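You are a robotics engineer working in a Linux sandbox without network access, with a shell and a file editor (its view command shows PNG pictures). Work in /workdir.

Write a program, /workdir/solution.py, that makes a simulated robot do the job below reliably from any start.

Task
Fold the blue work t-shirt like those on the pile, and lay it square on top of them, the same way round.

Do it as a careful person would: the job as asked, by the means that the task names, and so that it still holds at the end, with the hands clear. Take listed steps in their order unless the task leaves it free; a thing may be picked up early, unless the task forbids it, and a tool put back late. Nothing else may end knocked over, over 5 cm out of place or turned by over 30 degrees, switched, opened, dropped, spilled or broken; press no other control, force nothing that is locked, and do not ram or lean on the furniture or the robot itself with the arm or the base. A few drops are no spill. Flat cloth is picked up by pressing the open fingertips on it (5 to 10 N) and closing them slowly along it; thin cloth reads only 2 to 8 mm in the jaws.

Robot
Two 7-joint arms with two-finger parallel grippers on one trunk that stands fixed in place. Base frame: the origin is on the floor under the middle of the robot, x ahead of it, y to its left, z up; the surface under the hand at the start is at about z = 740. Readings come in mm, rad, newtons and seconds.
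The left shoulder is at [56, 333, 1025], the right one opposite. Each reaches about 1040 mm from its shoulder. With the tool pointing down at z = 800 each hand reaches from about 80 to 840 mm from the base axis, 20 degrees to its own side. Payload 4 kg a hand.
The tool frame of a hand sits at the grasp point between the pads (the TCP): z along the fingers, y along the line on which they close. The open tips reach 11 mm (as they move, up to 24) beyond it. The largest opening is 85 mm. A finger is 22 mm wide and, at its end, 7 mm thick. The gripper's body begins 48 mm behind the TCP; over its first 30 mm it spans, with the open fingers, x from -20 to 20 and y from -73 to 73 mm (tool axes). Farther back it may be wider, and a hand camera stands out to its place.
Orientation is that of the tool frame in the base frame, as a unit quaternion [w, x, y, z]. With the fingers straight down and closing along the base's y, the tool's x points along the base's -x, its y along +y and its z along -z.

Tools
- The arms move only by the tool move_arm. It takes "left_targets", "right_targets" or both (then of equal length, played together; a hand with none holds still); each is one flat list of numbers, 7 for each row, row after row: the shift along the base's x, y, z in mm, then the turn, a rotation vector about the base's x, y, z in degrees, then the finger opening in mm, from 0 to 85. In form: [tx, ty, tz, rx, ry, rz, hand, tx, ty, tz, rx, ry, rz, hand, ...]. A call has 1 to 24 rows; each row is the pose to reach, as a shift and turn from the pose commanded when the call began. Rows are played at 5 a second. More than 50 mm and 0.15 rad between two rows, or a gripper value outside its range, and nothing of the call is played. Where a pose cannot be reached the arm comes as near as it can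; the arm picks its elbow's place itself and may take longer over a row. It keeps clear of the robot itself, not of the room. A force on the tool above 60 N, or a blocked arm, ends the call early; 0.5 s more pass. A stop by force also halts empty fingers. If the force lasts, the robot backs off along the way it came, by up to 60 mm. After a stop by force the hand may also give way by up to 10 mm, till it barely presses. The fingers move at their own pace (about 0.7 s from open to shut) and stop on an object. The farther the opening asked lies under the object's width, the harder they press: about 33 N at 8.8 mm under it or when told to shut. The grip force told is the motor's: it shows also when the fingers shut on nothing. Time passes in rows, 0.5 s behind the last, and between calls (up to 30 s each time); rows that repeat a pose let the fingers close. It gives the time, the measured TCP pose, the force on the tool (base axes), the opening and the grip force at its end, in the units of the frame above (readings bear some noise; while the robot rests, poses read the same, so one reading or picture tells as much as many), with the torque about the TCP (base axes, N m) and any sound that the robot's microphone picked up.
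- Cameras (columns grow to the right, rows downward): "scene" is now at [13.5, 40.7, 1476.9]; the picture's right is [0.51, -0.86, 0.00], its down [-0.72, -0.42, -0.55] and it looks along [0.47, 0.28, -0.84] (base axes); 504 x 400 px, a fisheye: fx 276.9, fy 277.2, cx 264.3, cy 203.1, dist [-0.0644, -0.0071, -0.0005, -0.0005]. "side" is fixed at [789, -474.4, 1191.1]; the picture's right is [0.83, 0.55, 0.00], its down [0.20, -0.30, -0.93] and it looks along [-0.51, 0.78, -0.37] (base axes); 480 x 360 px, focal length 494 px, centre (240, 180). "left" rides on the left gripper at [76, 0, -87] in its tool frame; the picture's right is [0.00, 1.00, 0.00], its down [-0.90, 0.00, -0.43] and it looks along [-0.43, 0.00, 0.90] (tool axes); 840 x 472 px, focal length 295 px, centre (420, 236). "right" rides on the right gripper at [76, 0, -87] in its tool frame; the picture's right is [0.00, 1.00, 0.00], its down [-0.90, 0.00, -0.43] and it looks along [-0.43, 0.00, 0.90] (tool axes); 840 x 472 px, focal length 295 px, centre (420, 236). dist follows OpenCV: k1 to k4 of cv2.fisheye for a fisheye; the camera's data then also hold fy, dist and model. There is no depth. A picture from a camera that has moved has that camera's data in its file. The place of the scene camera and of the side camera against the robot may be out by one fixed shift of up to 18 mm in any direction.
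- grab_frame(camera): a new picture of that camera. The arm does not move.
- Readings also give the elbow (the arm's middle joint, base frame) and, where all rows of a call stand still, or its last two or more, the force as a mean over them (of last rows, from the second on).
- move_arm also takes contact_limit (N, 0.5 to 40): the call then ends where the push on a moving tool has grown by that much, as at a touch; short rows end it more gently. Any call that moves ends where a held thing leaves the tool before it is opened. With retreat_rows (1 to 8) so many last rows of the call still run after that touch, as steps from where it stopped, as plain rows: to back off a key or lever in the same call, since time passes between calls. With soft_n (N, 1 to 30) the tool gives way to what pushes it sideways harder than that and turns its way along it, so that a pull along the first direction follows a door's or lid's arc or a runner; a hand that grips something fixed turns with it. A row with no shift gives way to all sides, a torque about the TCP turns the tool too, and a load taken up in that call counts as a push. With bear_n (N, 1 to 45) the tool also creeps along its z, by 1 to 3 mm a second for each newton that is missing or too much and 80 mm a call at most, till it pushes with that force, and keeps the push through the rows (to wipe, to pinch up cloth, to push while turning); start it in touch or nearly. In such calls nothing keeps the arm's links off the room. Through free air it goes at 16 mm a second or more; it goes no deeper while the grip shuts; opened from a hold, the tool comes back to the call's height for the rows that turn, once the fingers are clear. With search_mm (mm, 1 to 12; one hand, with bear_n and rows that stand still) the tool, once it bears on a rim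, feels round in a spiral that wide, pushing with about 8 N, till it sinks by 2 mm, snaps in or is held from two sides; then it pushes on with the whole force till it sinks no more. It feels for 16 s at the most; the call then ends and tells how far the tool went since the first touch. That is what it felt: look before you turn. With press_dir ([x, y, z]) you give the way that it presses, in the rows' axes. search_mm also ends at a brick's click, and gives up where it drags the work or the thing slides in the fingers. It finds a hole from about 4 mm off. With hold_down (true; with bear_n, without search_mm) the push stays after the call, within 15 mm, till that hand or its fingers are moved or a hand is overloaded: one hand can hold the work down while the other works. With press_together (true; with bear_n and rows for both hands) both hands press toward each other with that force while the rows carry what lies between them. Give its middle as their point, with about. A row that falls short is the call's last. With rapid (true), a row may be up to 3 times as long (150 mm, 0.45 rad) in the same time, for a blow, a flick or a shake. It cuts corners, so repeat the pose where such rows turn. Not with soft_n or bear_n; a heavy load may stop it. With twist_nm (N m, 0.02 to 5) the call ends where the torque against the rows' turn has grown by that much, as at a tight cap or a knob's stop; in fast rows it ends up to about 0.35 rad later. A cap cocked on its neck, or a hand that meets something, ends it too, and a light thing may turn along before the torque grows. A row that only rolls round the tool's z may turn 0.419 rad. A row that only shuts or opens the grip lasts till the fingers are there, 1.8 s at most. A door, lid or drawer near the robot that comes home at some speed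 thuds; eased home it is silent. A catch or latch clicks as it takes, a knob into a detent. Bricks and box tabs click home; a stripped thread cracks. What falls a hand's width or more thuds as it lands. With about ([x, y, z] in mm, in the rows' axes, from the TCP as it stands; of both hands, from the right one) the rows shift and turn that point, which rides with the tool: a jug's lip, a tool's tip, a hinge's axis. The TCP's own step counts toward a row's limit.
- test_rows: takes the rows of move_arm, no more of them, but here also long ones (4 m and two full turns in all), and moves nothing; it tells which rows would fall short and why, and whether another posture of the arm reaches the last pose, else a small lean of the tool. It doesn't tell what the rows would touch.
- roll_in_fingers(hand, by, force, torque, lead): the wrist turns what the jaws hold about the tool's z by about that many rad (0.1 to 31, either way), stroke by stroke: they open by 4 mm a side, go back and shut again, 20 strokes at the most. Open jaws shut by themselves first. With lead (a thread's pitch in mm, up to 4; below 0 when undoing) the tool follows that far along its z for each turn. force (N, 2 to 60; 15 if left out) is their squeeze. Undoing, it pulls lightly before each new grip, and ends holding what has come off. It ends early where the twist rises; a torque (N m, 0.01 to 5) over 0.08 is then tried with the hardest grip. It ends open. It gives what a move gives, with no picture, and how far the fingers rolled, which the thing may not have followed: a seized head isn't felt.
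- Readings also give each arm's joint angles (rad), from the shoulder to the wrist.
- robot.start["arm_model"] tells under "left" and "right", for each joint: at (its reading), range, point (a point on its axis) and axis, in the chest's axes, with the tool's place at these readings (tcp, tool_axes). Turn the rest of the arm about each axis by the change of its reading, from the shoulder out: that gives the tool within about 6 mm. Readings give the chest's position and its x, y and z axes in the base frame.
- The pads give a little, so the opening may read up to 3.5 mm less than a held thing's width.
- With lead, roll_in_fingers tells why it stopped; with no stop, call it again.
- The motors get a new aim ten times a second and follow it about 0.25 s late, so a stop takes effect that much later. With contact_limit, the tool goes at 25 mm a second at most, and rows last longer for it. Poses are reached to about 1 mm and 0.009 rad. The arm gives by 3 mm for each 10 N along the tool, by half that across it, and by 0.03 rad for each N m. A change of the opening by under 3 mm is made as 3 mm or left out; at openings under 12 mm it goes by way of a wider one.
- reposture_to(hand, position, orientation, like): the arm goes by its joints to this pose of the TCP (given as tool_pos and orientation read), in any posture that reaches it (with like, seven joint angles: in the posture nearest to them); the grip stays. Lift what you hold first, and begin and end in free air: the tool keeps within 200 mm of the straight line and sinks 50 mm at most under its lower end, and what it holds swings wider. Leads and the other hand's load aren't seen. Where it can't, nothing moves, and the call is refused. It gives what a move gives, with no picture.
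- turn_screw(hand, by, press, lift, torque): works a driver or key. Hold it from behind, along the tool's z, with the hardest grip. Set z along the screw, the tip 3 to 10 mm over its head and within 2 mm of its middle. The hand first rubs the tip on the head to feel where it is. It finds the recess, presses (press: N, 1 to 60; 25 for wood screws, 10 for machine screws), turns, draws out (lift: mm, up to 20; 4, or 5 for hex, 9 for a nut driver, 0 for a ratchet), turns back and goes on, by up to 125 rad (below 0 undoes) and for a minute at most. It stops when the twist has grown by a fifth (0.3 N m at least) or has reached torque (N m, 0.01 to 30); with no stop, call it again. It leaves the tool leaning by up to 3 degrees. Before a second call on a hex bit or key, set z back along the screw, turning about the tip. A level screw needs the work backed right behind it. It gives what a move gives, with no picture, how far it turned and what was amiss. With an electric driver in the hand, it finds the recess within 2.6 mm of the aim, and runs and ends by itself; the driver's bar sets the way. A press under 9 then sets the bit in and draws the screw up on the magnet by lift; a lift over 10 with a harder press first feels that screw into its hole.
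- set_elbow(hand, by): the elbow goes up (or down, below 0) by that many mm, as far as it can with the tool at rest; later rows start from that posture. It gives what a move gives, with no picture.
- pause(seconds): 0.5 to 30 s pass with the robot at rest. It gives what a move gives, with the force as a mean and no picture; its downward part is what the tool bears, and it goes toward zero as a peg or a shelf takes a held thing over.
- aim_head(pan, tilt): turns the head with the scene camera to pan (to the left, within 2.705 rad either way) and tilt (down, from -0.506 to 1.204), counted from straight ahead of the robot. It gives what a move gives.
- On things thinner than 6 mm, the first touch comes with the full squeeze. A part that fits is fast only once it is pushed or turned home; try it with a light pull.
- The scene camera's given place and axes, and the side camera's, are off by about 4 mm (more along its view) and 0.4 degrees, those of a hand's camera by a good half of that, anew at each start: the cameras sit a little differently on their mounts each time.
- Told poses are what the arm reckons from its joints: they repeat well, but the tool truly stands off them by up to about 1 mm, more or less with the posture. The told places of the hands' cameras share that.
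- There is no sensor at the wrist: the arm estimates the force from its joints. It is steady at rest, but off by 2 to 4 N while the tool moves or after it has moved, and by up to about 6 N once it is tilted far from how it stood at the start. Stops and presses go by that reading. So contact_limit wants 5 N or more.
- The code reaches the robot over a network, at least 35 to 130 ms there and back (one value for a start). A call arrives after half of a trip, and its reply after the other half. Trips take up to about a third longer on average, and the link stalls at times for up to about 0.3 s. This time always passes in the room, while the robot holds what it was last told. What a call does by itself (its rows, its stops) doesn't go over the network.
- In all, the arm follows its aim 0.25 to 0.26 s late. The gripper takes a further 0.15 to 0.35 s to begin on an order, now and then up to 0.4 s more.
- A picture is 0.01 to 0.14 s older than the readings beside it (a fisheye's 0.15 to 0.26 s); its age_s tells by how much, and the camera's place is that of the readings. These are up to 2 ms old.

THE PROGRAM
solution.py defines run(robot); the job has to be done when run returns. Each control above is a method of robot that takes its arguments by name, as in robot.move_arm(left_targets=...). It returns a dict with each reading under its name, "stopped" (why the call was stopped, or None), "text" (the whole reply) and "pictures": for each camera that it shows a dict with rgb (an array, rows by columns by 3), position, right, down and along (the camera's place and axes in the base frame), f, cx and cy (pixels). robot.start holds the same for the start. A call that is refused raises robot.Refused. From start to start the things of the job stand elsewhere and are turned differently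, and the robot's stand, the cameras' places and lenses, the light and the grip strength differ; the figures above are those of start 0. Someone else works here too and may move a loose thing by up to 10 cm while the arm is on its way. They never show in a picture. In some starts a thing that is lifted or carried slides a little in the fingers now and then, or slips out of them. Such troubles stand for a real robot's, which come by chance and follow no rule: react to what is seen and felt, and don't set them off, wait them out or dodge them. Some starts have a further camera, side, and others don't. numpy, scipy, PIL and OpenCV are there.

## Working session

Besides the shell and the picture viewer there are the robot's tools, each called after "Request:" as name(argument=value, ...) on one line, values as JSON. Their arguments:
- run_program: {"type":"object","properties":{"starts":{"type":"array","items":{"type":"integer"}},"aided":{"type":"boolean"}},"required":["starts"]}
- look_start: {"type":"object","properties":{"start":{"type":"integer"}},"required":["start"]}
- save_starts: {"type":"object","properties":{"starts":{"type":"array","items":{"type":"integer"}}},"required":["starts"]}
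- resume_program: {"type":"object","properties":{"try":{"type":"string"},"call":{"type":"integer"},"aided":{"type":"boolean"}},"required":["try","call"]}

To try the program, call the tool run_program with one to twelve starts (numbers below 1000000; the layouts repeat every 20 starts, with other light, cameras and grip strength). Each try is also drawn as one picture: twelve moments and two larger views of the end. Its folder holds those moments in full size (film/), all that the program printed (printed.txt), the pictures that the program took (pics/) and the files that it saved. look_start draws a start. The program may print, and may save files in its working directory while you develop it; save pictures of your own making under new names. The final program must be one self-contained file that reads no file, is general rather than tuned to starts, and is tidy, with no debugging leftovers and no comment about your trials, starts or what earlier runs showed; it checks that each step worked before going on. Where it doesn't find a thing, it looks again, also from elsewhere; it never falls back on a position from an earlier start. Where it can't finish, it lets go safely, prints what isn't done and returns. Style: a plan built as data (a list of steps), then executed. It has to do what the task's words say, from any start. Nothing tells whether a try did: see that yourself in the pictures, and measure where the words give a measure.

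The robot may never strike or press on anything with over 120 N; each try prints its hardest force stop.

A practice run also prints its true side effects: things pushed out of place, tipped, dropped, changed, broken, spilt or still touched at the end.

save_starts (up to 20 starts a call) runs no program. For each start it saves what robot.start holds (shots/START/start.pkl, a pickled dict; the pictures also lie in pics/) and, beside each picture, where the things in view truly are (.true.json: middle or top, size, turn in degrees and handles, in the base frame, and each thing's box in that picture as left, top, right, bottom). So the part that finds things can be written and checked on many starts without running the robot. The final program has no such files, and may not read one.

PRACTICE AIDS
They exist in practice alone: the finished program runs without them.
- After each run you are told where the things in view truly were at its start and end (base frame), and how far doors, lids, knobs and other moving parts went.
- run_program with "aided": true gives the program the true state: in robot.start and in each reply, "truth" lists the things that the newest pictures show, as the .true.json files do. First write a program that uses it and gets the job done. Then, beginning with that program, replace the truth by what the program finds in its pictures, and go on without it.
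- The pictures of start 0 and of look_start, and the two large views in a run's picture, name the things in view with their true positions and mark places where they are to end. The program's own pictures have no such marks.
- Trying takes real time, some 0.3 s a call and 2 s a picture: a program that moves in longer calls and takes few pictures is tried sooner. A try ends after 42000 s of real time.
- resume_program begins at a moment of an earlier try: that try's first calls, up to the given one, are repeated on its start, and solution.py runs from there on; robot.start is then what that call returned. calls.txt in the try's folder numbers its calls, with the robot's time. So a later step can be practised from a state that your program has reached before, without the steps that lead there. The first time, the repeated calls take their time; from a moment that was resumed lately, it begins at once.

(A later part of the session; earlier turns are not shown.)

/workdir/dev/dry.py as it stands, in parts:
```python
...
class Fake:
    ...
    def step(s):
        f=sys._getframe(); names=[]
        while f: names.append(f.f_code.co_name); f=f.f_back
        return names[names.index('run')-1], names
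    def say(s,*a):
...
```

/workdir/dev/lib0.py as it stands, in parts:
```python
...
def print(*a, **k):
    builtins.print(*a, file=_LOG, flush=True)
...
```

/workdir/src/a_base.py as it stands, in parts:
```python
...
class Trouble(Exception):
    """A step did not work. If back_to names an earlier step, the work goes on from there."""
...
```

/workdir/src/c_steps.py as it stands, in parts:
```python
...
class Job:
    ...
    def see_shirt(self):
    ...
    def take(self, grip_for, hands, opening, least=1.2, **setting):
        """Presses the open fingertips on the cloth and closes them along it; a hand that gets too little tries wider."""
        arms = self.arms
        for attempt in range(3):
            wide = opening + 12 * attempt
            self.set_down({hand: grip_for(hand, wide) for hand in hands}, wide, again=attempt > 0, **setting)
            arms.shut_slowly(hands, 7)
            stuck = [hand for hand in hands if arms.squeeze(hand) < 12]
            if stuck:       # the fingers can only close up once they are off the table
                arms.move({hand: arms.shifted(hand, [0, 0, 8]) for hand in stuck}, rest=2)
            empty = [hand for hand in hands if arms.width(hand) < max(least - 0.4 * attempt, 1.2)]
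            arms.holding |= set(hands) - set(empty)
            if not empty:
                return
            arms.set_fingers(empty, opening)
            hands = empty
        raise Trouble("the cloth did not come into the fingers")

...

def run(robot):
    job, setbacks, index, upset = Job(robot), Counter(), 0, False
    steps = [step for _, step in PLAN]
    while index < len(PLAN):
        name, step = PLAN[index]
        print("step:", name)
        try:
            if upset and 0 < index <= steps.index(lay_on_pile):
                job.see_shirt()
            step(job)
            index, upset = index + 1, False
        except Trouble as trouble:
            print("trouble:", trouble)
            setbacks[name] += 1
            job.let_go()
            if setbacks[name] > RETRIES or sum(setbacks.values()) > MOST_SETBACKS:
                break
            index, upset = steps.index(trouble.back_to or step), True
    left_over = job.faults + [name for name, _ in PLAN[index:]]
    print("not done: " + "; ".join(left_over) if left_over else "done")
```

```bash
cd /workdir && python3 - <<'E'
p='/workdir/src/c_steps.py'; s=open(p).read()
def rep(a,b):
    global s
    assert s.count(a)==1,(s.count(a),a); s=s.replace(a,b)
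rep('''def run(robot):
''','''def attempt(job, step, look_first):
    try:
        if look_first:
            job.see_shirt()
        step(job)
    except (ValueError, IndexError, StopIteration) as error:
        raise Trouble("what is seen cannot be measured (%r)" % error) from error


def run(robot):
''')
rep('''            if upset and 0 < index <= steps.index(lay_on_pile):
                job.see_shirt()
            step(job)
            index, upset''','''            attempt(job, step, look_first=upset and 0 < index <= steps.index(lay_on_pile))
            index, upset''')
s=s.replace("for attempt in range(3):\n            wide = opening + 12 * attempt","for misses in range(3):\n            wide = opening + 12 * misses").replace("again=attempt > 0","again=misses > 0").replace("least - 0.4 * attempt","least - 0.4 * misses")
open(p,'w').write(s)
E
cat src/a_base.py src/b_vision.py src/c_steps.py > solution.py; grep -n attempt solution.py; python3 -m pyflakes solution.py; awk 'length>130' solution.py; rm -f /tmp/dry/log.txt; python3 dev/dry.py 5 10 18 2>/dev/null | grep -v "^step"; cp solution.py old/solution_048.py
```

```text
1080:def attempt(job, step, look_first):
1096:            attempt(job, step, look_first=upset and 0 < index <= steps.index(lay_on_pile))
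layout 5
trouble: the hem does not lie open
trouble: the hem does not lie open
trouble: the hem does not lie open
not done: open the shirt by its sleeves; lay it out face down; fold in the sleeves; bring the hem on to the table; fold in the lower sides; draw the side seams straight; tuck in what sticks out; fold it in half; turn it round on the table; bring the pile within reach; lay the shirt on the pile; check how it lies; put the pile back in its place
   t 129
layout 10
trouble: the hem does not lie open
trouble: the hem does not lie open
trouble: the hem does not lie open
not done: open the shirt by its sleeves; lay it out face down; fold in the sleeves; bring the hem on to the table; fold in the lower sides; draw the side seams straight; tuck in what sticks out; fold it in half; turn it round on the table; bring the pile within reach; lay the shirt on the pile; check how it lies; put the pile back in its place
   t 137
layout 18
trouble: the hem does not lie open
trouble: the hem does not lie open
trouble: the hem does not lie open
not done: open the shirt by its sleeves; lay it out face down; fold in the sleeves; bring the hem on to the table; fold in the lower sides; draw the side seams straight; tuck in what sticks out; fold it in half; turn it round on the table; bring the pile within reach; lay the shirt on the pile; check how it lies; put the pile back in its place
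   t 138
python3.13: No module named pyflakes
```

```bash
cd /workdir && sed -i "s/return names\[names.index('run')-1\], names/return names[names.index('attempt' if 'attempt' in names else 'run')-1], names/" dev/dry.py && python3 dev/dry.py 5 10 18 2>/dev/null | grep -v "^step"; python3 - <<'E'
import ast,re
s=open('/workdir/solution.py').read(); t=ast.parse(s)
names=[n.name for n in ast.walk(t) if isinstance(n,(ast.FunctionDef,ast.ClassDef))]+[x.id for n in t.body if isinstance(n,ast.Assign) for tt in n.targets for x in ast.walk(tt) if isinstance(x,ast.Name)]
print([n for n in names if len(re.findall(r'\b'+n+r'\b',s))<2])
for f in ast.walk(t):
    if isinstance(f,ast.FunctionDef):
        st={x.id for x in ast.walk(f) if isinstance(x,ast.Name) and isinstance(x.ctx,ast.Store)}; ld={x.id for x in ast.walk(f) if isinstance(x,ast.Name) and isinstance(x.ctx,ast.Load)}
        if st-ld-{'_'}: print(f.name,st-ld)
E
```

```text
layout 5
    landing   [960.   8.] -4 660
    stand fold_sleeves left
    reach fold_lower_sides right 261 301 [ 259. -255.  772.]
    close draw_in_seams  108
    reach fold_in_half right 259 300 [ 233. -159.  773.]
    close fold_in_half  130
    close lay_on_pile  124
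done
   t 266
layout 10
    landing   [820. 124.] 0 520
    reach fold_in_half right 260 326 [ 334. -283.  773.]
    close fold_in_half  134
    pile bring_pile_near  [ 481. -242.]
    pile put_pile_back  [ 481. -343.]
done
   t 312
layout 18
    landing   [960.  13.] -3 660
    stand fold_sleeves left
    reach fold_in_half right 260 300 [ 233. -465.  774.]
    pile bring_pile_near  [ 481. -214.]
    close lay_on_pile  129
    pile put_pile_back  [ 481. -343.]
done
   t 325
['run']
```

Request:
run_program(starts=[205,208,212,216,217,210,201,206,218,209,213,203])

```text
start 205: the program ran to its end; ended at 364 s after 170 calls; force stops 0; side effects: none; picture: runs/048_start205/film.png
truly, at the start (base frame, mm): blue work t-shirt middle [483.0, 57.0, 777.0], its own corners (two of the hem, then the upper outer ends) [[392.0, 1.0, 742.0], [472.0, 88.0, 742.0], [374.0, 154.0, 741.0], [444.0, -7.0, 741.0]], the middle of its top edge [572.0, 175.0, 742.0], 14% lying open; pot brush middle [634.0, 405.0, 802.0], turned -90.0 degrees; brush pot middle [536.0, 395.0, 765.0], turned -90.0 degrees; brush block middle [634.0, 405.0, 753.0], turned -90.0 degrees; pot strainer middle [520.0, 491.0, 760.0], turned -90.0 degrees; red towel middle [382.0, 497.0, 767.0], its own corners [[353.0, 518.0, 745.0], [309.0, 395.0, 745.0], [459.0, 453.0, 768.0], [477.0, 615.0, 741.0]], 25% lying open; dust lid middle [608.0, 487.0, 750.0], turned -90.0 degrees; brush pot leaflet middle [791.0, 422.0, 873.0], turned -90.0 degrees; steel tray middle [347.0, 487.0, 752.0], turned -90.0 degrees; pot funnel middle [520.0, 573.0, 762.0], turned -90.0 degrees
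truly, at the end (base frame, mm): blue work t-shirt middle [362.0, -435.0, 791.0], its own corners (two of the hem, then the upper outer ends) [[506.0, -372.0, 785.0], [499.0, -523.0, 791.0], [462.0, -498.0, 787.0], [442.0, -406.0, 794.0]], the middle of its top edge [546.0, -395.0, 781.0], 30% lying open; red towel middle [382.0, 497.0, 767.0], its own corners [[353.0, 518.0, 745.0], [309.0, 395.0, 745.0], [459.0, 453.0, 768.0], [477.0, 615.0, 741.0]], 25% lying open; pot funnel middle [520.0, 573.0, 762.0], turned -90.0 degrees; steel tray middle [347.0, 487.0, 752.0], turned -90.0 degrees; pot strainer middle [520.0, 491.0, 760.0], turned -90.0 degrees; pot brush middle [634.0, 405.0, 802.0], turned -90.0 degrees; dust lid middle [608.0, 487.0, 750.0], turned -90.0 degrees; brush pot middle [536.0, 395.0, 765.0], turned -90.0 degrees
step: find the pile, the shirt and the free table
step: open the shirt by its sleeves
step: lay it out face down
step: fold in the sleeves
step: bring the hem on to the table
step: fold in the lower sides
step: draw the side seams straight
step: tuck in what sticks out
step: fold it in half
step: turn it round on the table
step: bring the pile within reach
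step: lay the shirt on the pile
step: check how it lies
step: put the pile back in its place
not done: an edge of the shirt lies 31 mm off the pile's

start 208: the program ran to its end; ended at 340 s after 157 calls; force stops 0; side effects: none; picture: runs/048_start208/film.png
truly, at the start (base frame, mm): blue work t-shirt middle [604.0, 127.0, 777.0], its own corners (two of the hem, then the upper outer ends) [[511.0, 75.0, 742.0], [593.0, 160.0, 742.0], [498.0, 229.0, 741.0], [563.0, 65.0, 741.0]], the middle of its top edge [697.0, 243.0, 742.0], 14% lying open; brush pot middle [636.0, 495.0, 765.0], turned -90.0 degrees; pot brush middle [734.0, 505.0, 802.0], turned -90.0 degrees; red towel middle [483.0, 597.0, 767.0], its own corners [[453.0, 618.0, 745.0], [409.0, 495.0, 745.0], [559.0, 553.0, 768.0], [577.0, 714.0, 741.0]], 25% lying open; pot strainer middle [620.0, 591.0, 760.0], turned -90.0 degrees; steel tray middle [447.0, 587.0, 752.0], turned -90.0 degrees; brush block middle [734.0, 505.0, 753.0], turned -90.0 degrees; dust lid middle [708.0, 587.0, 750.0], turned -90.0 degrees; pot funnel middle [620.0, 673.0, 762.0], turned -90.0 degrees; folded blue t-shirt middle [481.0, -352.0, 769.0], turned -89.0 degrees; folded blue t-shirt middle [498.0, -347.0, 749.0], turned -91.0 degrees; brush pot leaflet middle [891.0, 522.0, 873.0], turned -90.0 degrees
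truly, at the end (base frame, mm): blue work t-shirt middle [463.0, -349.0, 792.0], its own corners (two of the hem, then the upper outer ends) [[601.0, -290.0, 793.0], [586.0, -448.0, 784.0], [548.0, -425.0, 791.0], [536.0, -285.0, 797.0]], the middle of its top edge [652.0, -333.0, 781.0], 30% lying open; red towel middle [483.0, 597.0, 767.0], its own corners [[453.0, 618.0, 745.0], [409.0, 495.0, 745.0], [559.0, 553.0, 768.0], [577.0, 714.0, 741.0]], 25% lying open; steel tray middle [447.0, 587.0, 752.0], turned -90.0 degrees; pot funnel middle [620.0, 673.0, 762.0], turned -90.0 degrees; pot strainer middle [620.0, 591.0, 760.0], turned -90.0 degrees
step: find the pile, the shirt and the free table
step: open the shirt by its sleeves
step: lay it out face down
step: fold in the sleeves
step: bring the hem on to the table
step: fold in the lower sides
step: draw the side seams straight
step: tuck in what sticks out
step: fold it in half
step: turn it round on the table
step: bring the pile within reach
step: lay the shirt on the pile
step: check how it lies
step: put the pile back in its place
done

start 212: the program ran to its end; ended at 396 s after 185 calls; force stops 0; side effects: none; picture: runs/048_start212/film.png
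truly, at the start (base frame, mm): blue work t-shirt middle [497.0, 15.0, 777.0], its own corners (two of the hem, then the upper outer ends) [[391.0, 18.0, 742.0], [505.0, 48.0, 742.0], [459.0, 156.0, 741.0], [430.0, -17.0, 741.0]], the middle of its top edge [637.0, 66.0, 742.0], 14% lying open; folded blue t-shirt middle [481.0, -452.0, 769.0], turned -89.0 degrees; folded blue t-shirt middle [498.0, -447.0, 749.0], turned -91.0 degrees; brush pot middle [636.0, 395.0, 765.0], turned -90.0 degrees
truly, at the end (base frame, mm): blue work t-shirt middle [472.0, -452.0, 793.0], its own corners (two of the hem, then the upper outer ends) [[596.0, -401.0, 794.0], [630.0, -550.0, 787.0], [534.0, -516.0, 799.0], [545.0, -375.0, 795.0]], the middle of its top edge [646.0, -470.0, 781.0], 27% lying open; red towel middle [482.0, 497.0, 767.0], its own corners [[453.0, 518.0, 745.0], [409.0, 395.0, 745.0], [559.0, 453.0, 768.0], [577.0, 615.0, 741.0]], 25% lying open; steel tray middle [447.0, 487.0, 752.0], turned -90.0 degrees; pot funnel middle [620.0, 573.0, 762.0], turned -90.0 degrees; pot strainer middle [620.0, 491.0, 760.0], turned -90.0 degrees
step: find the pile, the shirt and the free table
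step: open the shirt by its sleeves
step: lay it out face down
step: fold in the sleeves
step: bring the hem on to the table
step: fold in the lower sides
step: draw the side seams straight
step: tuck in what sticks out
step: fold it in half
step: turn it round on the table
step: bring the pile within reach
step: lay the shirt on the pile
step: check how it lies
step: put the pile back in its place
done

start 216: the program ran to its end; ended at 322 s after 159 calls; force stops 0; side effects: none; picture: runs/048_start216/film.png
truly, at the start (base frame, mm): blue work t-shirt middle [532.0, 35.0, 777.0], its own corners (two of the hem, then the upper outer ends) [[439.0, -18.0, 742.0], [521.0, 67.0, 742.0], [426.0, 135.0, 741.0], [491.0, -28.0, 741.0]], the middle of its top edge [624.0, 151.0, 742.0], 14% lying open; brush pot middle [536.0, 395.0, 765.0], turned -90.0 degrees; pot brush middle [634.0, 405.0, 802.0], turned -90.0 degrees; red towel middle [382.0, 497.0, 767.0], its own corners [[353.0, 518.0, 745.0], [309.0, 395.0, 745.0], [459.0, 453.0, 768.0], [477.0, 615.0, 741.0]], 25% lying open; brush block middle [634.0, 405.0, 753.0], turned -90.0 degrees
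truly, at the end (base frame, mm): blue work t-shirt middle [365.0, -453.0, 792.0], its own corners (two of the hem, then the upper outer ends) [[503.0, -403.0, 795.0], [514.0, -523.0, 784.0], [437.0, -502.0, 793.0], [423.0, -395.0, 789.0]], the middle of its top edge [546.0, -437.0, 781.0], 27% lying open; red towel middle [382.0, 497.0, 767.0], its own corners [[353.0, 518.0, 745.0], [309.0, 395.0, 745.0], [459.0, 453.0, 768.0], [477.0, 615.0, 741.0]], 25% lying open; pot funnel middle [520.0, 573.0, 762.0], turned -90.0 degrees; steel tray middle [347.0, 487.0, 752.0], turned -90.0 degrees; pot strainer middle [520.0, 491.0, 760.0], turned -90.0 degrees; pot brush middle [634.0, 405.0, 802.0], turned -90.0 degrees; dust lid middle [608.0, 487.0, 750.0], turned -90.0 degrees; brush pot middle [536.0, 395.0, 765.0], turned -90.0 degrees
step: find the pile, the shirt and the free table
step: open the shirt by its sleeves
step: lay it out face down
step: fold in the sleeves
step: bring the hem on to the table
step: fold in the lower sides
step: draw the side seams straight
step: tuck in what sticks out
step: fold it in half
step: turn it round on the table
step: bring the pile within reach
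step: lay the shirt on the pile
step: check how it lies
step: put the pile back in its place
done

start 217: the program ran to its end; ended at 337 s after 160 calls; force stops 0; side effects: none; picture: runs/048_start217/film.png
truly, at the start (base frame, mm): blue work t-shirt middle [537.0, 91.0, 777.0], its own corners (two of the hem, then the upper outer ends) [[431.0, 79.0, 742.0], [541.0, 125.0, 742.0], [480.0, 226.0, 741.0], [475.0, 50.0, 741.0]], the middle of its top edge [668.0, 161.0, 742.0], 14% lying open; folded blue t-shirt middle [481.0, -352.0, 769.0], turned -89.0 degrees; folded blue t-shirt middle [498.0, -347.0, 749.0], turned -91.0 degrees
truly, at the end (base frame, mm): blue work t-shirt middle [475.0, -348.0, 795.0], its own corners (two of the hem, then the upper outer ends) [[617.0, -289.0, 797.0], [614.0, -396.0, 796.0], [551.0, -397.0, 803.0], [533.0, -282.0, 793.0]], the middle of its top edge [642.0, -339.0, 781.0], 26% lying open; red towel middle [483.0, 597.0, 767.0], its own corners [[453.0, 618.0, 745.0], [409.0, 495.0, 745.0], [559.0, 553.0, 768.0], [577.0, 714.0, 741.0]], 25% lying open; steel tray middle [447.0, 587.0, 752.0], turned -90.0 degrees; pot funnel middle [620.0, 673.0, 762.0], turned -90.0 degrees; pot strainer middle [620.0, 591.0, 760.0], turned -90.0 degrees
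step: find the pile, the shirt and the free table
step: open the shirt by its sleeves
step: lay it out face down
step: fold in the sleeves
step: bring the hem on to the table
step: fold in the lower sides
step: draw the side seams straight
step: tuck in what sticks out
step: fold it in half
step: turn it round on the table
step: bring the pile within reach
step: lay the shirt on the pile
step: check how it lies
step: put the pile back in its place
done

start 210: the program ran to its end; ended at 428 s after 208 calls; force stops 0; side effects: none; picture: runs/048_start210/film.png
truly, at the start (base frame, mm): blue work t-shirt middle [554.0, -187.0, 777.0], its own corners (two of the hem, then the upper outer ends) [[448.0, -188.0, 742.0], [561.0, -154.0, 742.0], [511.0, -48.0, 741.0], [489.0, -222.0, 741.0]], the middle of its top edge [692.0, -131.0, 742.0], 14% lying open; folded blue t-shirt middle [481.0, -652.0, 769.0], turned -89.0 degrees; folded blue t-shirt middle [498.0, -647.0, 749.0], turned -91.0 degrees; steel tray middle [447.0, 287.0, 752.0], turned -90.0 degrees; red towel middle [483.0, 297.0, 767.0], its own corners [[453.0, 318.0, 745.0], [409.0, 195.0, 745.0], [559.0, 253.0, 768.0], [577.0, 414.0, 741.0]], 25% lying open; planet gear middle [452.0, -856.0, 762.0], turned -90.0 degrees; brush pot middle [636.0, 195.0, 765.0], turned -90.0 degrees; ring gear middle [587.0, -886.0, 775.0], turned -90.0 degrees
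truly, at the end (base frame, mm): blue work t-shirt middle [474.0, -638.0, 793.0], its own corners (two of the hem, then the upper outer ends) [[636.0, -571.0, 791.0], [634.0, -701.0, 785.0], [547.0, -722.0, 799.0], [533.0, -552.0, 788.0]], the middle of its top edge [646.0, -626.0, 781.0], 26% lying open
step: find the pile, the shirt and the free table
step: open the shirt by its sleeves
step: lay it out face down
step: fold in the sleeves
step: bring the hem on to the table
step: fold in the lower sides
step: draw the side seams straight
step: tuck in what sticks out
step: fold it in half
step: turn it round on the table
step: bring the pile within reach
step: lay the shirt on the pile
step: check how it lies
step: put the pile back in its place
done

start 201: the program ran to its end; ended at 391 s after 182 calls; force stops 0; side effects: none; picture: runs/048_start201/film.png
truly, at the start (base frame, mm): blue work t-shirt middle [607.0, -283.0, 777.0], its own corners (two of the hem, then the upper outer ends) [[515.0, -336.0, 742.0], [596.0, -250.0, 742.0], [500.0, -183.0, 741.0], [567.0, -345.0, 741.0]], the middle of its top edge [699.0, -166.0, 742.0], 14% lying open; brush pot middle [636.0, 95.0, 765.0], turned -90.0 degrees; pot brush middle [734.0, 105.0, 802.0], turned -90.0 degrees; brush block middle [734.0, 105.0, 753.0], turned -90.0 degrees; red towel middle [483.0, 197.0, 767.0], its own corners [[453.0, 218.0, 745.0], [409.0, 95.0, 745.0], [559.0, 153.0, 768.0], [577.0, 314.0, 741.0]], 25% lying open; pot strainer middle [620.0, 191.0, 760.0], turned -90.0 degrees; steel tray middle [447.0, 187.0, 752.0], turned -90.0 degrees; dust lid middle [708.0, 187.0, 750.0], turned -90.0 degrees; folded blue t-shirt middle [481.0, -752.0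, 769.0], turned -89.0 degrees
truly, at the end (base frame, mm): blue work t-shirt middle [463.0, -745.0, 793.0], its own corners (two of the hem, then the upper outer ends) [[619.0, -666.0, 785.0], [619.0, -824.0, 784.0], [554.0, -827.0, 799.0], [510.0, -680.0, 795.0]], the middle of its top edge [637.0, -740.0, 781.0], 27% lying open
step: find the pile, the shirt and the free table
step: open the shirt by its sleeves
step: lay it out face down
step: fold in the sleeves
step: bring the hem on to the table
step: fold in the lower sides
step: draw the side seams straight
step: tuck in what sticks out
step: fold it in half
step: turn it round on the table
step: bring the pile within reach
step: lay the shirt on the pile
step: check how it lies
step: put the pile back in its place
done

start 206: the program ran to its end; ended at 448 s after 212 calls; force stops 0; side effects: none; picture: runs/048_start206/film.png
truly, at the start (base frame, mm): blue work t-shirt middle [579.0, -406.0, 777.0], its own corners (two of the hem, then the upper outer ends) [[477.0, -437.0, 742.0], [576.0, -372.0, 742.0], [498.0, -284.0, 741.0], [525.0, -458.0, 741.0]], the middle of its top edge [695.0, -314.0, 742.0], 14% lying open; pot brush middle [684.0, 55.0, 802.0], turned -90.0 degrees; brush pot middle [586.0, 45.0, 765.0], turned -90.0 degrees; brush block middle [684.0, 55.0, 753.0], turned -90.0 degrees; pot strainer middle [570.0, 141.0, 760.0], turned -90.0 degrees; red towel middle [432.0, 147.0, 767.0], its own corners [[403.0, 168.0, 745.0], [359.0, 45.0, 745.0], [509.0, 103.0, 768.0], [527.0, 265.0, 741.0]], 25% lying open; dust lid middle [658.0, 137.0, 750.0], turned -90.0 degrees; steel tray middle [397.0, 137.0, 752.0], turned -90.0 degrees; brush pot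 leaflet middle [841.0, 72.0, 873.0], turned -90.0 degrees; pot funnel middle [570.0, 223.0, 762.0], turned -90.0 degrees; folded blue t-shirt middle [431.0, -802.0, 769.0], turned -89.0 degrees; folded blue t-shirt middle [448.0, -797.0, 749.0], turned -91.0 degrees
truly, at the end (base frame, mm): blue work t-shirt middle [404.0, -794.0, 794.0], its own corners (two of the hem, then the upper outer ends) [[532.0, -728.0, 781.0], [538.0, -863.0, 785.0], [493.0, -899.0, 803.0], [483.0, -752.0, 784.0]], the middle of its top edge [592.0, -798.0, 781.0], 28% lying open
step: find the pile, the shirt and the free table
step: open the shirt by its sleeves
step: lay it out face down
step: fold in the sleeves
step: bring the hem on to the table
step: fold in the lower sides
step: draw the side seams straight
step: tuck in what sticks out
step: fold it in half
step: turn it round on the table
step: bring the pile within reach
step: lay the shirt on the pile
step: check how it lies
step: put the pile back in its place
done

start 218: the program ran to its end; ended at 301 s after 136 calls; force stops 0; side effects: none; picture: runs/048_start218/film.png
truly, at the start (base frame, mm): blue work t-shirt middle [492.0, -369.0, 777.0], its own corners (two of the hem, then the upper outer ends) [[400.0, -423.0, 742.0], [481.0, -337.0, 742.0], [385.0, -269.0, 741.0], [452.0, -432.0, 741.0]], the middle of its top edge [584.0, -253.0, 742.0], 14% lying open; pot brush middle [634.0, 105.0, 802.0], turned -90.0 degrees; folded blue t-shirt middle [381.0, -752.0, 769.0], turned -89.0 degrees; folded blue t-shirt middle [398.0, -747.0, 749.0], turned -91.0 degrees; brush pot middle [536.0, 95.0, 765.0], turned -90.0 degrees; brush block middle [634.0, 105.0, 753.0], turned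 -90.0 degrees; brush pot leaflet middle [791.0, 122.0, 873.0], turned -90.0 degrees; pot strainer middle [520.0, 191.0, 760.0], turned -90.0 degrees; dust lid middle [608.0, 187.0, 750.0], turned -90.0 degrees; red towel middle [382.0, 197.0, 767.0], its own corners [[353.0, 218.0, 745.0], [309.0, 95.0, 745.0], [459.0, 153.0, 768.0], [477.0, 315.0, 741.0]], 25% lying open; pot funnel middle [520.0, 273.0, 762.0], turned -90.0 degrees; steel tray middle [347.0, 187.0, 752.0], turned -90.0 degrees
truly, at the end (base frame, mm): blue work t-shirt middle [577.0, -349.0, 750.0], its own corners (two of the hem, then the upper outer ends) [[231.0, -309.0, 765.0], [241.0, -256.0, 757.0], [727.0, -289.0, 762.0], [725.0, -418.0, 751.0]], the middle of its top edge [875.0, -387.0, 742.0], 45% lying open; steel tray middle [347.0, 187.0, 752.0], turned -90.0 degrees; red towel middle [382.0, 197.0, 767.0], its own corners [[353.0, 218.0, 745.0], [309.0, 95.0, 745.0], [459.0, 153.0, 768.0], [477.0, 315.0, 741.0]], 25% lying open; brush pot middle [536.0, 95.0, 765.0], turned -90.0 degrees; pot strainer middle [520.0, 191.0, 760.0], turned -90.0 degrees; pot brush middle [634.0, 105.0, 802.0], turned -90.0 degrees; brush block middle [634.0, 105.0, 753.0], turned -90.0 degrees; pot funnel middle [520.0, 273.0, 762.0], turned -90.0 degrees; dust lid middle [608.0, 187.0, 750.0], turned -90.0 degrees; folded blue t-shirt middle [381.0, -752.0, 769.0], turned -89.0 degrees; folded blue t-shirt middle [398.0, -747.0, 749.0], turned -91.0 degrees
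step: find the pile, the shirt and the free table
step: open the shirt by its sleeves
step: lay it out face down
step: fold in the sleeves
step: bring the hem on to the table
step: fold in the lower sides
step: draw the side seams straight
step: tuck in what sticks out
step: fold it in half
trouble: an arm did not get through (42 mm short)
step: fold it in half
trouble: an arm did not get through (871 mm short)
step: fold it in half
trouble: an arm did not get through (177 mm short)
not done: fold it in half; turn it round on the table; bring the pile within reach; lay the shirt on the pile; check how it lies; put the pile back in its place

start 209: the program ran to its end; ended at 385 s after 183 calls; force stops 0; side effects: none; picture: runs/048_start209/film.png
truly, at the start (base frame, mm): blue work t-shirt middle [423.0, 28.0, 777.0], its own corners (two of the hem, then the upper outer ends) [[323.0, -9.0, 742.0], [418.0, 61.0, 742.0], [335.0, 145.0, 741.0], [373.0, -27.0, 741.0]], the middle of its top edge [534.0, 127.0, 742.0], 14% lying open; pot brush middle [634.0, 405.0, 802.0], turned -90.0 degrees; folded blue t-shirt middle [381.0, -452.0, 769.0], turned -89.0 degrees; brush pot middle [536.0, 395.0, 765.0], turned -90.0 degrees; folded blue t-shirt middle [398.0, -447.0, 749.0], turned -91.0 degrees; brush block middle [634.0, 405.0, 753.0], turned -90.0 degrees; pot strainer middle [520.0, 491.0, 760.0], turned -90.0 degrees; brush pot leaflet middle [791.0, 422.0, 873.0], turned -90.0 degrees; dust lid middle [608.0, 487.0, 750.0], turned -90.0 degrees; red towel middle [382.0, 497.0, 767.0], its own corners [[353.0, 518.0, 745.0], [309.0, 395.0, 745.0], [459.0, 453.0, 768.0], [477.0, 615.0, 741.0]], 25% lying open; steel tray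 middle [347.0, 487.0, 752.0], turned -90.0 degrees
truly, at the end (base frame, mm): blue work t-shirt middle [366.0, -452.0, 794.0], its own corners (two of the hem, then the upper outer ends) [[518.0, -381.0, 793.0], [514.0, -521.0, 795.0], [434.0, -537.0, 802.0], [407.0, -380.0, 795.0]], the middle of its top edge [537.0, -460.0, 781.0], 27% lying open; red towel middle [382.0, 497.0, 767.0], its own corners [[353.0, 518.0, 745.0], [309.0, 395.0, 745.0], [459.0, 453.0, 768.0], [477.0, 615.0, 741.0]], 25% lying open; pot funnel middle [520.0, 573.0, 762.0], turned -90.0 degrees; steel tray middle [347.0, 487.0, 752.0], turned -90.0 degrees; pot strainer middle [520.0, 491.0, 760.0], turned -90.0 degrees; pot brush middle [634.0, 405.0, 802.0], turned -90.0 degrees; dust lid middle [608.0, 487.0, 750.0], turned -90.0 degrees; brush pot middle [536.0, 395.0, 765.0], turned -90.0 degrees
step: find the pile, the shirt and the free table
step: open the shirt by its sleeves
step: lay it out face down
step: fold in the sleeves
step: bring the hem on to the table
step: fold in the lower sides
step: draw the side seams straight
step: tuck in what sticks out
step: fold it in half
step: turn it round on the table
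step: bring the pile within reach
step: lay the shirt on the pile
step: check how it lies
step: put the pile back in its place
done

start 213: the program ran to its end; ended at 398 s after 186 calls; force stops 0; side effects: none; picture: runs/048_start213/film.png
truly, at the start (base frame, mm): blue work t-shirt middle [595.0, 124.0, 777.0], its own corners (two of the hem, then the upper outer ends) [[521.0, 47.0, 742.0], [576.0, 152.0, 742.0], [465.0, 190.0, 741.0], [574.0, 52.0, 741.0]], the middle of its top edge [651.0, 261.0, 742.0], 14% lying open; brush pot middle [636.0, 495.0, 765.0], turned -90.0 degrees; pot brush middle [734.0, 505.0, 802.0], turned -90.0 degrees; red towel middle [483.0, 597.0, 767.0], its own corners [[453.0, 618.0, 745.0], [409.0, 495.0, 745.0], [559.0, 553.0, 768.0], [577.0, 714.0, 741.0]], 25% lying open; steel tray middle [447.0, 587.0, 752.0], turned -90.0 degrees; pot strainer middle [620.0, 591.0, 760.0], turned -90.0 degrees; brush block middle [734.0, 505.0, 753.0], turned -90.0 degrees; folded blue t-shirt middle [481.0, -352.0, 769.0], turned -89.0 degrees; folded blue t-shirt middle [498.0, -347.0, 749.0], turned -91.0 degrees; dust lid middle [708.0, 587.0, 750.0], turned -90.0 degrees; pot funnel middle [620.0, 673.0, 762.0], turned -90.0 degrees
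truly, at the end (base frame, mm): blue work t-shirt middle [471.0, -352.0, 793.0], its own corners (two of the hem, then the upper outer ends) [[594.0, -301.0, 786.0], [620.0, -433.0, 793.0], [532.0, -440.0, 802.0], [544.0, -301.0, 787.0]], the middle of its top edge [643.0, -351.0, 781.0], 28% lying open; red towel middle [483.0, 597.0, 767.0], its own corners [[453.0, 618.0, 745.0], [409.0, 495.0, 745.0], [559.0, 553.0, 768.0], [577.0, 714.0, 741.0]], 25% lying open; steel tray middle [447.0, 587.0, 752.0], turned -90.0 degrees; pot funnel middle [620.0, 673.0, 762.0], turned -90.0 degrees; pot strainer middle [620.0, 591.0, 760.0], turned -90.0 degrees
step: find the pile, the shirt and the free table
step: open the shirt by its sleeves
step: lay it out face down
step: fold in the sleeves
step: bring the hem on to the table
step: fold in the lower sides
step: draw the side seams straight
step: tuck in what sticks out
step: fold it in half
step: turn it round on the table
step: bring the pile within reach
step: lay the shirt on the pile
step: check how it lies
step: put the pile back in its place
done

start 203: the program ran to its end; ended at 348 s after 163 calls; force stops 0; side effects: none; picture: runs/048_start203/film.png
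truly, at the start (base frame, mm): blue work t-shirt middle [559.0, -32.0, 777.0], its own corners (two of the hem, then the upper outer ends) [[462.0, -76.0, 742.0], [552.0, 1.0, 742.0], [463.0, 78.0, 741.0], [512.0, -90.0, 741.0]], the middle of its top edge [662.0, 74.0, 742.0], 14% lying open
truly, at the end (base frame, mm): blue work t-shirt middle [460.0, -454.0, 793.0], its own corners (two of the hem, then the upper outer ends) [[599.0, -412.0, 793.0], [595.0, -542.0, 783.0], [527.0, -553.0, 794.0], [529.0, -378.0, 796.0]], the middle of its top edge [646.0, -443.0, 781.0], 29% lying open; red towel middle [482.0, 497.0, 767.0], its own corners [[453.0, 518.0, 745.0], [409.0, 395.0, 745.0], [559.0, 453.0, 768.0], [577.0, 615.0, 741.0]], 25% lying open; steel tray middle [447.0, 487.0, 752.0], turned -90.0 degrees; pot funnel middle [620.0, 573.0, 762.0], turned -90.0 degrees; pot strainer middle [620.0, 491.0, 760.0], turned -90.0 degrees
step: find the pile, the shirt and the free table
step: open the shirt by its sleeves
step: lay it out face down
step: fold in the sleeves
step: bring the hem on to the table
step: fold in the lower sides
step: draw the side seams straight
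step: tuck in what sticks out
step: fold it in half
step: turn it round on the table
step: bring the pile within reach
step: lay the shirt on the pile
step: check how it lies
step: put the pile back in its place
done
```

```bash
cd /workdir && C=4 W=450 python3 dev/place.py 048_205 048_208 048_212 048_216 048_217 048_210 048_201 048_206 048_209 048_213 048_203
```

```text
048_205 pile 362x274 +1.9 end 374x291 | beyond: far +7 near +8 left +26 right -6 | near edge r/l +4/+10 | bar [ 6. 31.] +3.6 
048_208 pile 358x276 +1.1 end 378x300 | beyond: far +11 near +10 left +6 right +17 | near edge r/l +10/+2 | bar [15.  1.] +1.5 
048_212 pile 357x275 +1.1 end 363x270 | beyond: far +12 near -4 left -4 right +14 | near edge r/l -4/-4 | bar [11. -4.] -8.1 
048_216 pile 362x276 +2.3 end 367x267 | beyond: far +3 near +0 left -3 right +6 | near edge r/l +2/-6 | bar [ 7. -3.] +2.5 
048_217 pile 359x274 +0.8 end 355x265 | beyond: far +2 near -4 left +0 right -4 | near edge r/l -4/-4 | bar [10. -5.] -1.2 
048_210 pile 357x273 +1.9 end 357x265 | beyond: far +6 near -4 left +0 right -3 | near edge r/l -4/-4 | bar [  8. -16.] +1.1 
048_201 pile 355x272 +3.1 end 357x271 | beyond: far -2 near +1 left -2 right +14 | near edge r/l -2/-2 | bar [  1. -28.] +1.1 
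048_206 pile 357x270 +3.6 end 368x274 | beyond: far +7 near +2 left +5 right +17 | near edge r/l +2/+2 | bar [ 12. -18.] -2.3 
048_209 pile 362x276 +1.9 end 353x281 | beyond: far -2 near -3 left +2 right +5 | near edge r/l -2/-8 | bar [  2. -19.] -1.6 
048_213 pile 355x272 +1.1 end 354x279 | beyond: far +3 near -4 left +4 right +9 | near edge r/l -4/-3 | bar [  8. -11.] -0.6 
048_203 pile 356x274 +1.1 end 370x279 | beyond: far +6 near +10 left -2 right +15 | near edge r/l +10/-1 | bar [ 9. -2.] -1.1 
```

View /workdir/v/m.png

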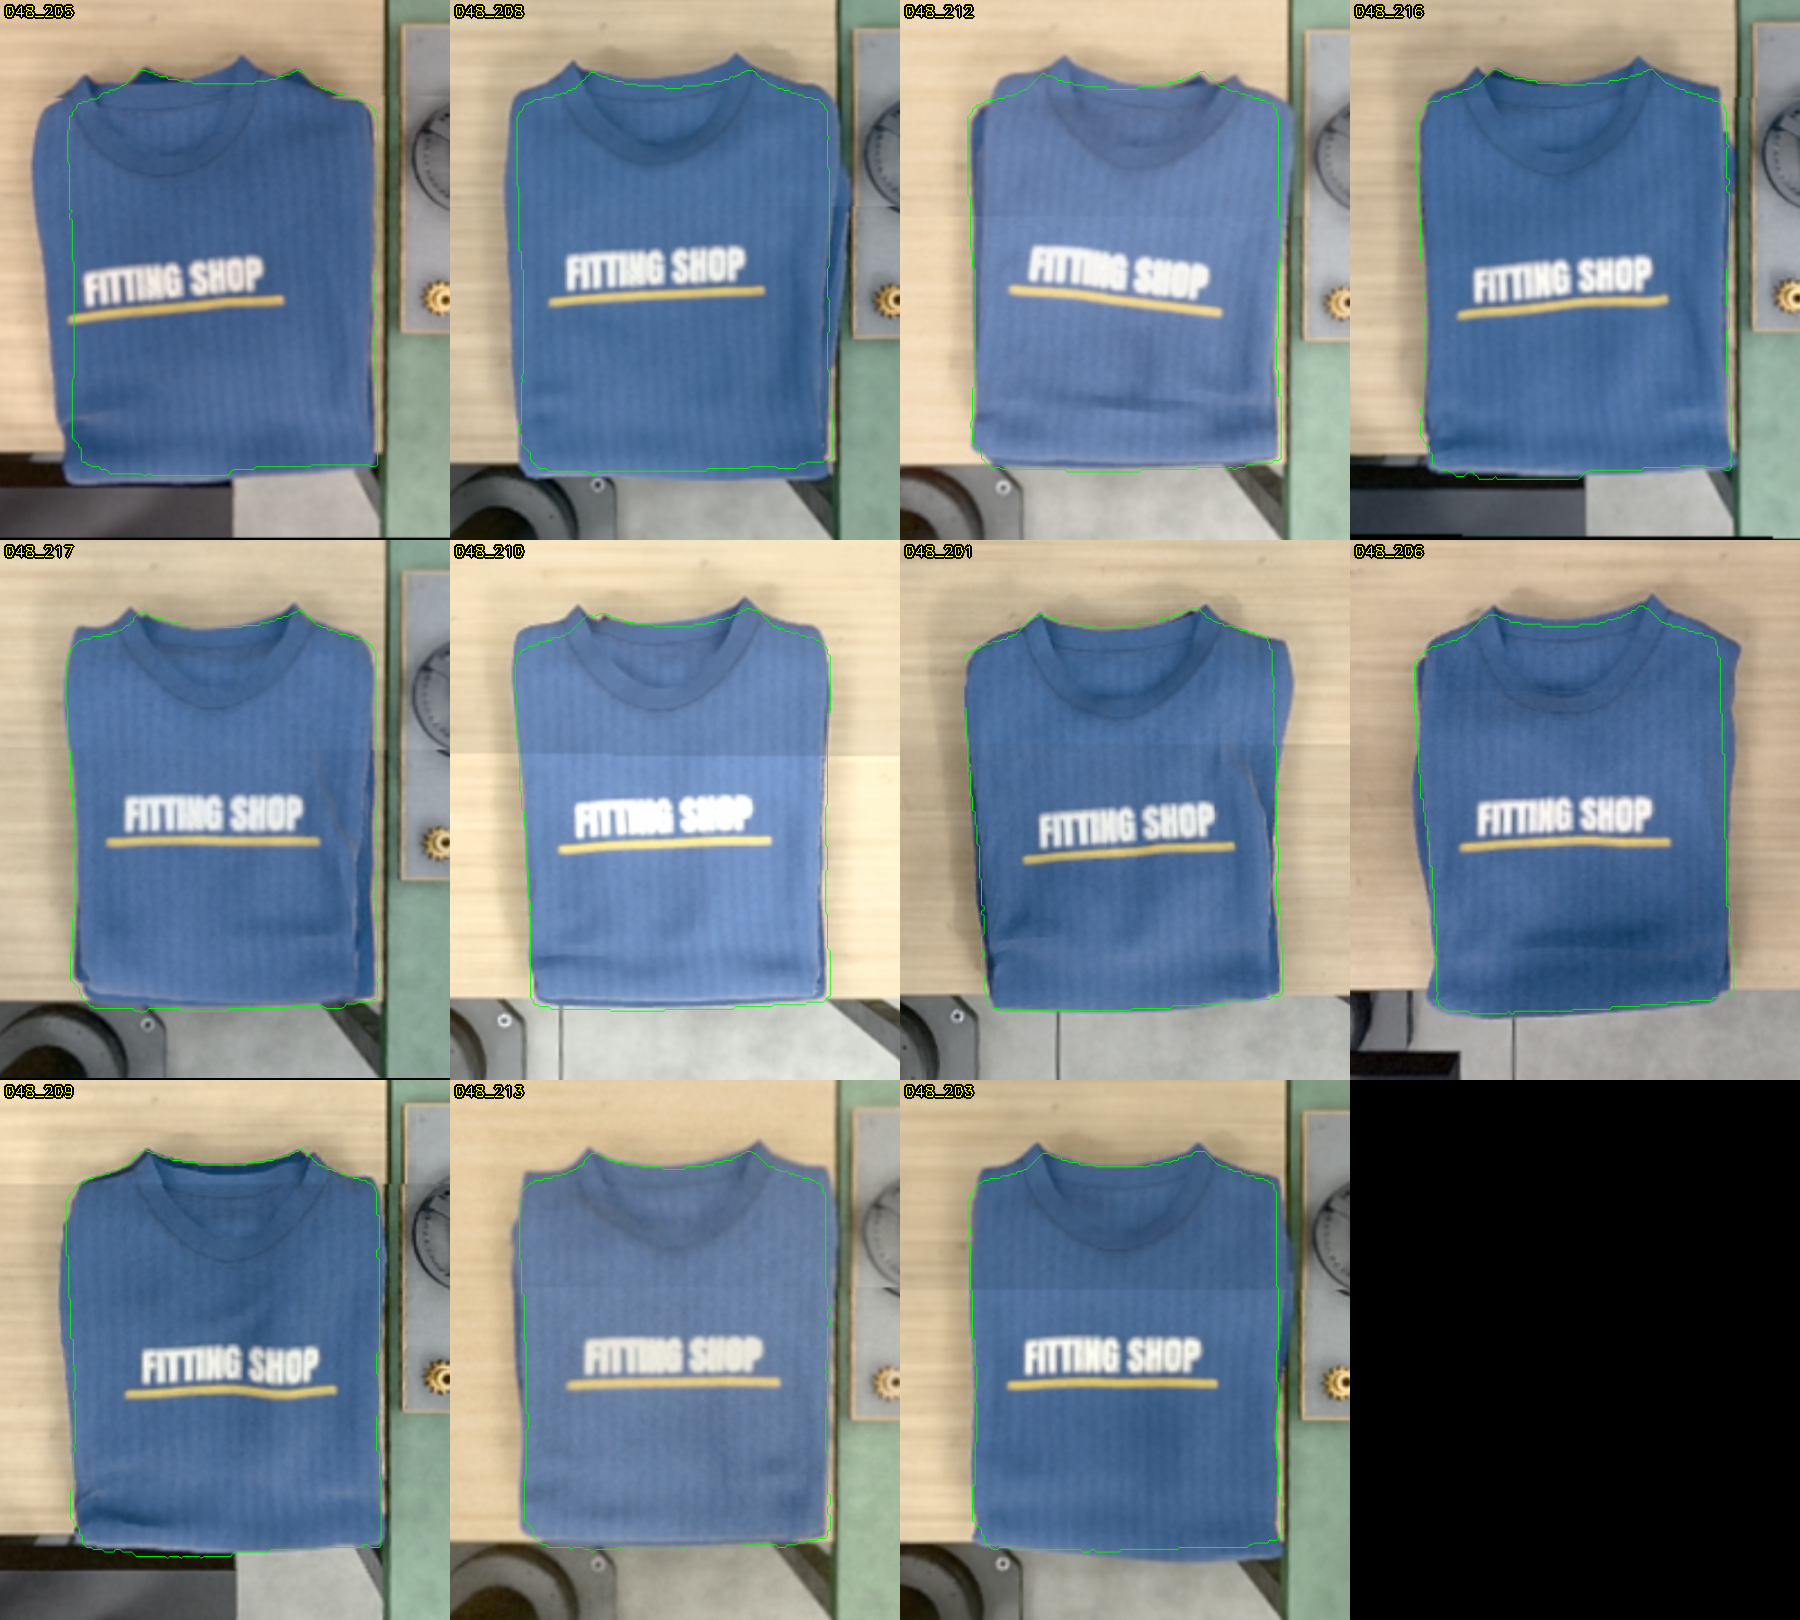

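```bash
cd /workdir && ls -ld --time-style=full-iso runs/048_* runs/047_* | awk '{print $7,$9}'; ls -l --time-style=full-iso runs/048_start218 runs/048_start203 | head -20; ls -l --time-style=full-iso runs/048_start203/pics | sed -n '2p;$p'; tail -45 runs/048_start218/calls.txt | cut -c1-420
```

```text
12:02:38.225413097 runs/047_start180
11:59:12.985403285 runs/047_start182
12:05:30.069421312 runs/047_start187
12:01:29.461409810 runs/047_start191
12:42:54.585528614 runs/047_start194
12:10:51.385436673 runs/047_start195
14:33:56.833847111 runs/048_start201
14:34:08.953847691 runs/048_start203
14:46:35.821883396 runs/048_start205
14:50:59.045895980 runs/048_start206
14:40:16.221865249 runs/048_start208
14:51:26.785897306 runs/048_start209
14:50:33.353894751 runs/048_start210
14:51:37.585897822 runs/048_start212
14:52:19.793899840 runs/048_start213
14:31:42.025840667 runs/048_start216
14:39:26.545862874 runs/048_start217
14:08:53.301775233 runs/048_start218
runs/048_start203:
total 1328
-rw-r--r-- 1 agent agent    3372 1970-01-01 00:00:00.000000000 +0000 calls.txt
drwxr-xr-x 2 agent agent    4096 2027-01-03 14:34:08.861847686 +0000 film
-rw-r--r-- 1 agent agent 1285174 1970-01-01 00:00:00.000000000 +0000 film.png
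drwxr-xr-x 2 agent agent    4096 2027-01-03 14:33:45.015764571 +0000 pics
-rw-r--r-- 1 agent agent     457 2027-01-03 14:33:45.305846560 +0000 printed.txt
-rw-r--r-- 1 agent agent   55171 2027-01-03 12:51:13.638623368 +0000 solution.py

runs/048_start218:
total 1452
-rw-r--r-- 1 agent agent    2777 1970-01-01 00:00:00.000000000 +0000 calls.txt
drwxr-xr-x 2 agent agent    4096 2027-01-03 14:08:53.245775231 +0000 film
-rw-r--r-- 1 agent agent 1412993 1970-01-01 00:00:00.000000000 +0000 film.png
drwxr-xr-x 2 agent agent    4096 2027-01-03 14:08:16.346026889 +0000 pics
-rw-r--r-- 1 agent agent     649 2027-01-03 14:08:25.213773890 +0000 printed.txt
-rw-r--r-- 1 agent agent   55171 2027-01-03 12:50:49.095333406 +0000 solution.py
-rw-r--r-- 1 agent agent    193 1970-01-01 00:00:00.000000000 +0000 000_left.json
-rw-r--r-- 1 agent agent 528351 1970-01-01 00:00:00.000000000 +0000 197_right.png
92 210.4 s move_arm
93 212.3 s move_arm
94 213.7 s move_arm
95 216.0 s move_arm
96 218.3 s move_arm
97 219.6 s move_arm
98 222.4 s move_arm
99 227.4 s move_arm
100 227.6 s grab_frame
101 228.8 s move_arm
102 229.0 s grab_frame
103 233.3 s move_arm
104 233.4 s grab_frame
105 234.8 s move_arm
106 236.0 s move_arm
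107 243.1 s move_arm
108 244.8 s move_arm
109 246.8 s move_arm
110 248.2 s move_arm
111 250.8 s move_arm
112 255.1 s move_arm
113 255.2 s grab_frame
114 256.5 s move_arm
115 256.7 s grab_frame
116 263.4 s move_arm
117 263.6 s grab_frame
118 263.9 s grab_frame
119 266.0 s move_arm
120 267.3 s move_arm
121 269.5 s move_arm
122 271.4 s move_arm
123 272.8 s move_arm
124 274.1 s move_arm
125 275.6 s move_arm
126 276.4 s move_arm
127 278.2 s move_arm
128 279.1 s move_arm
129 282.6 s move_arm
130 288.1 s move_arm
131 288.2 s grab_frame
132 289.7 s move_arm
133 289.8 s grab_frame
134 298.5 s move_arm
135 299.9 s move_arm
136 301.0 s move_arm
```

```bash
cd /workdir && PAD=1 python3 dev/looks.py 048 10 200 205:4:14 218:4:14 208:4:14 212:4:14 206:4:14 203:4:14
```

```text
(no output)
```

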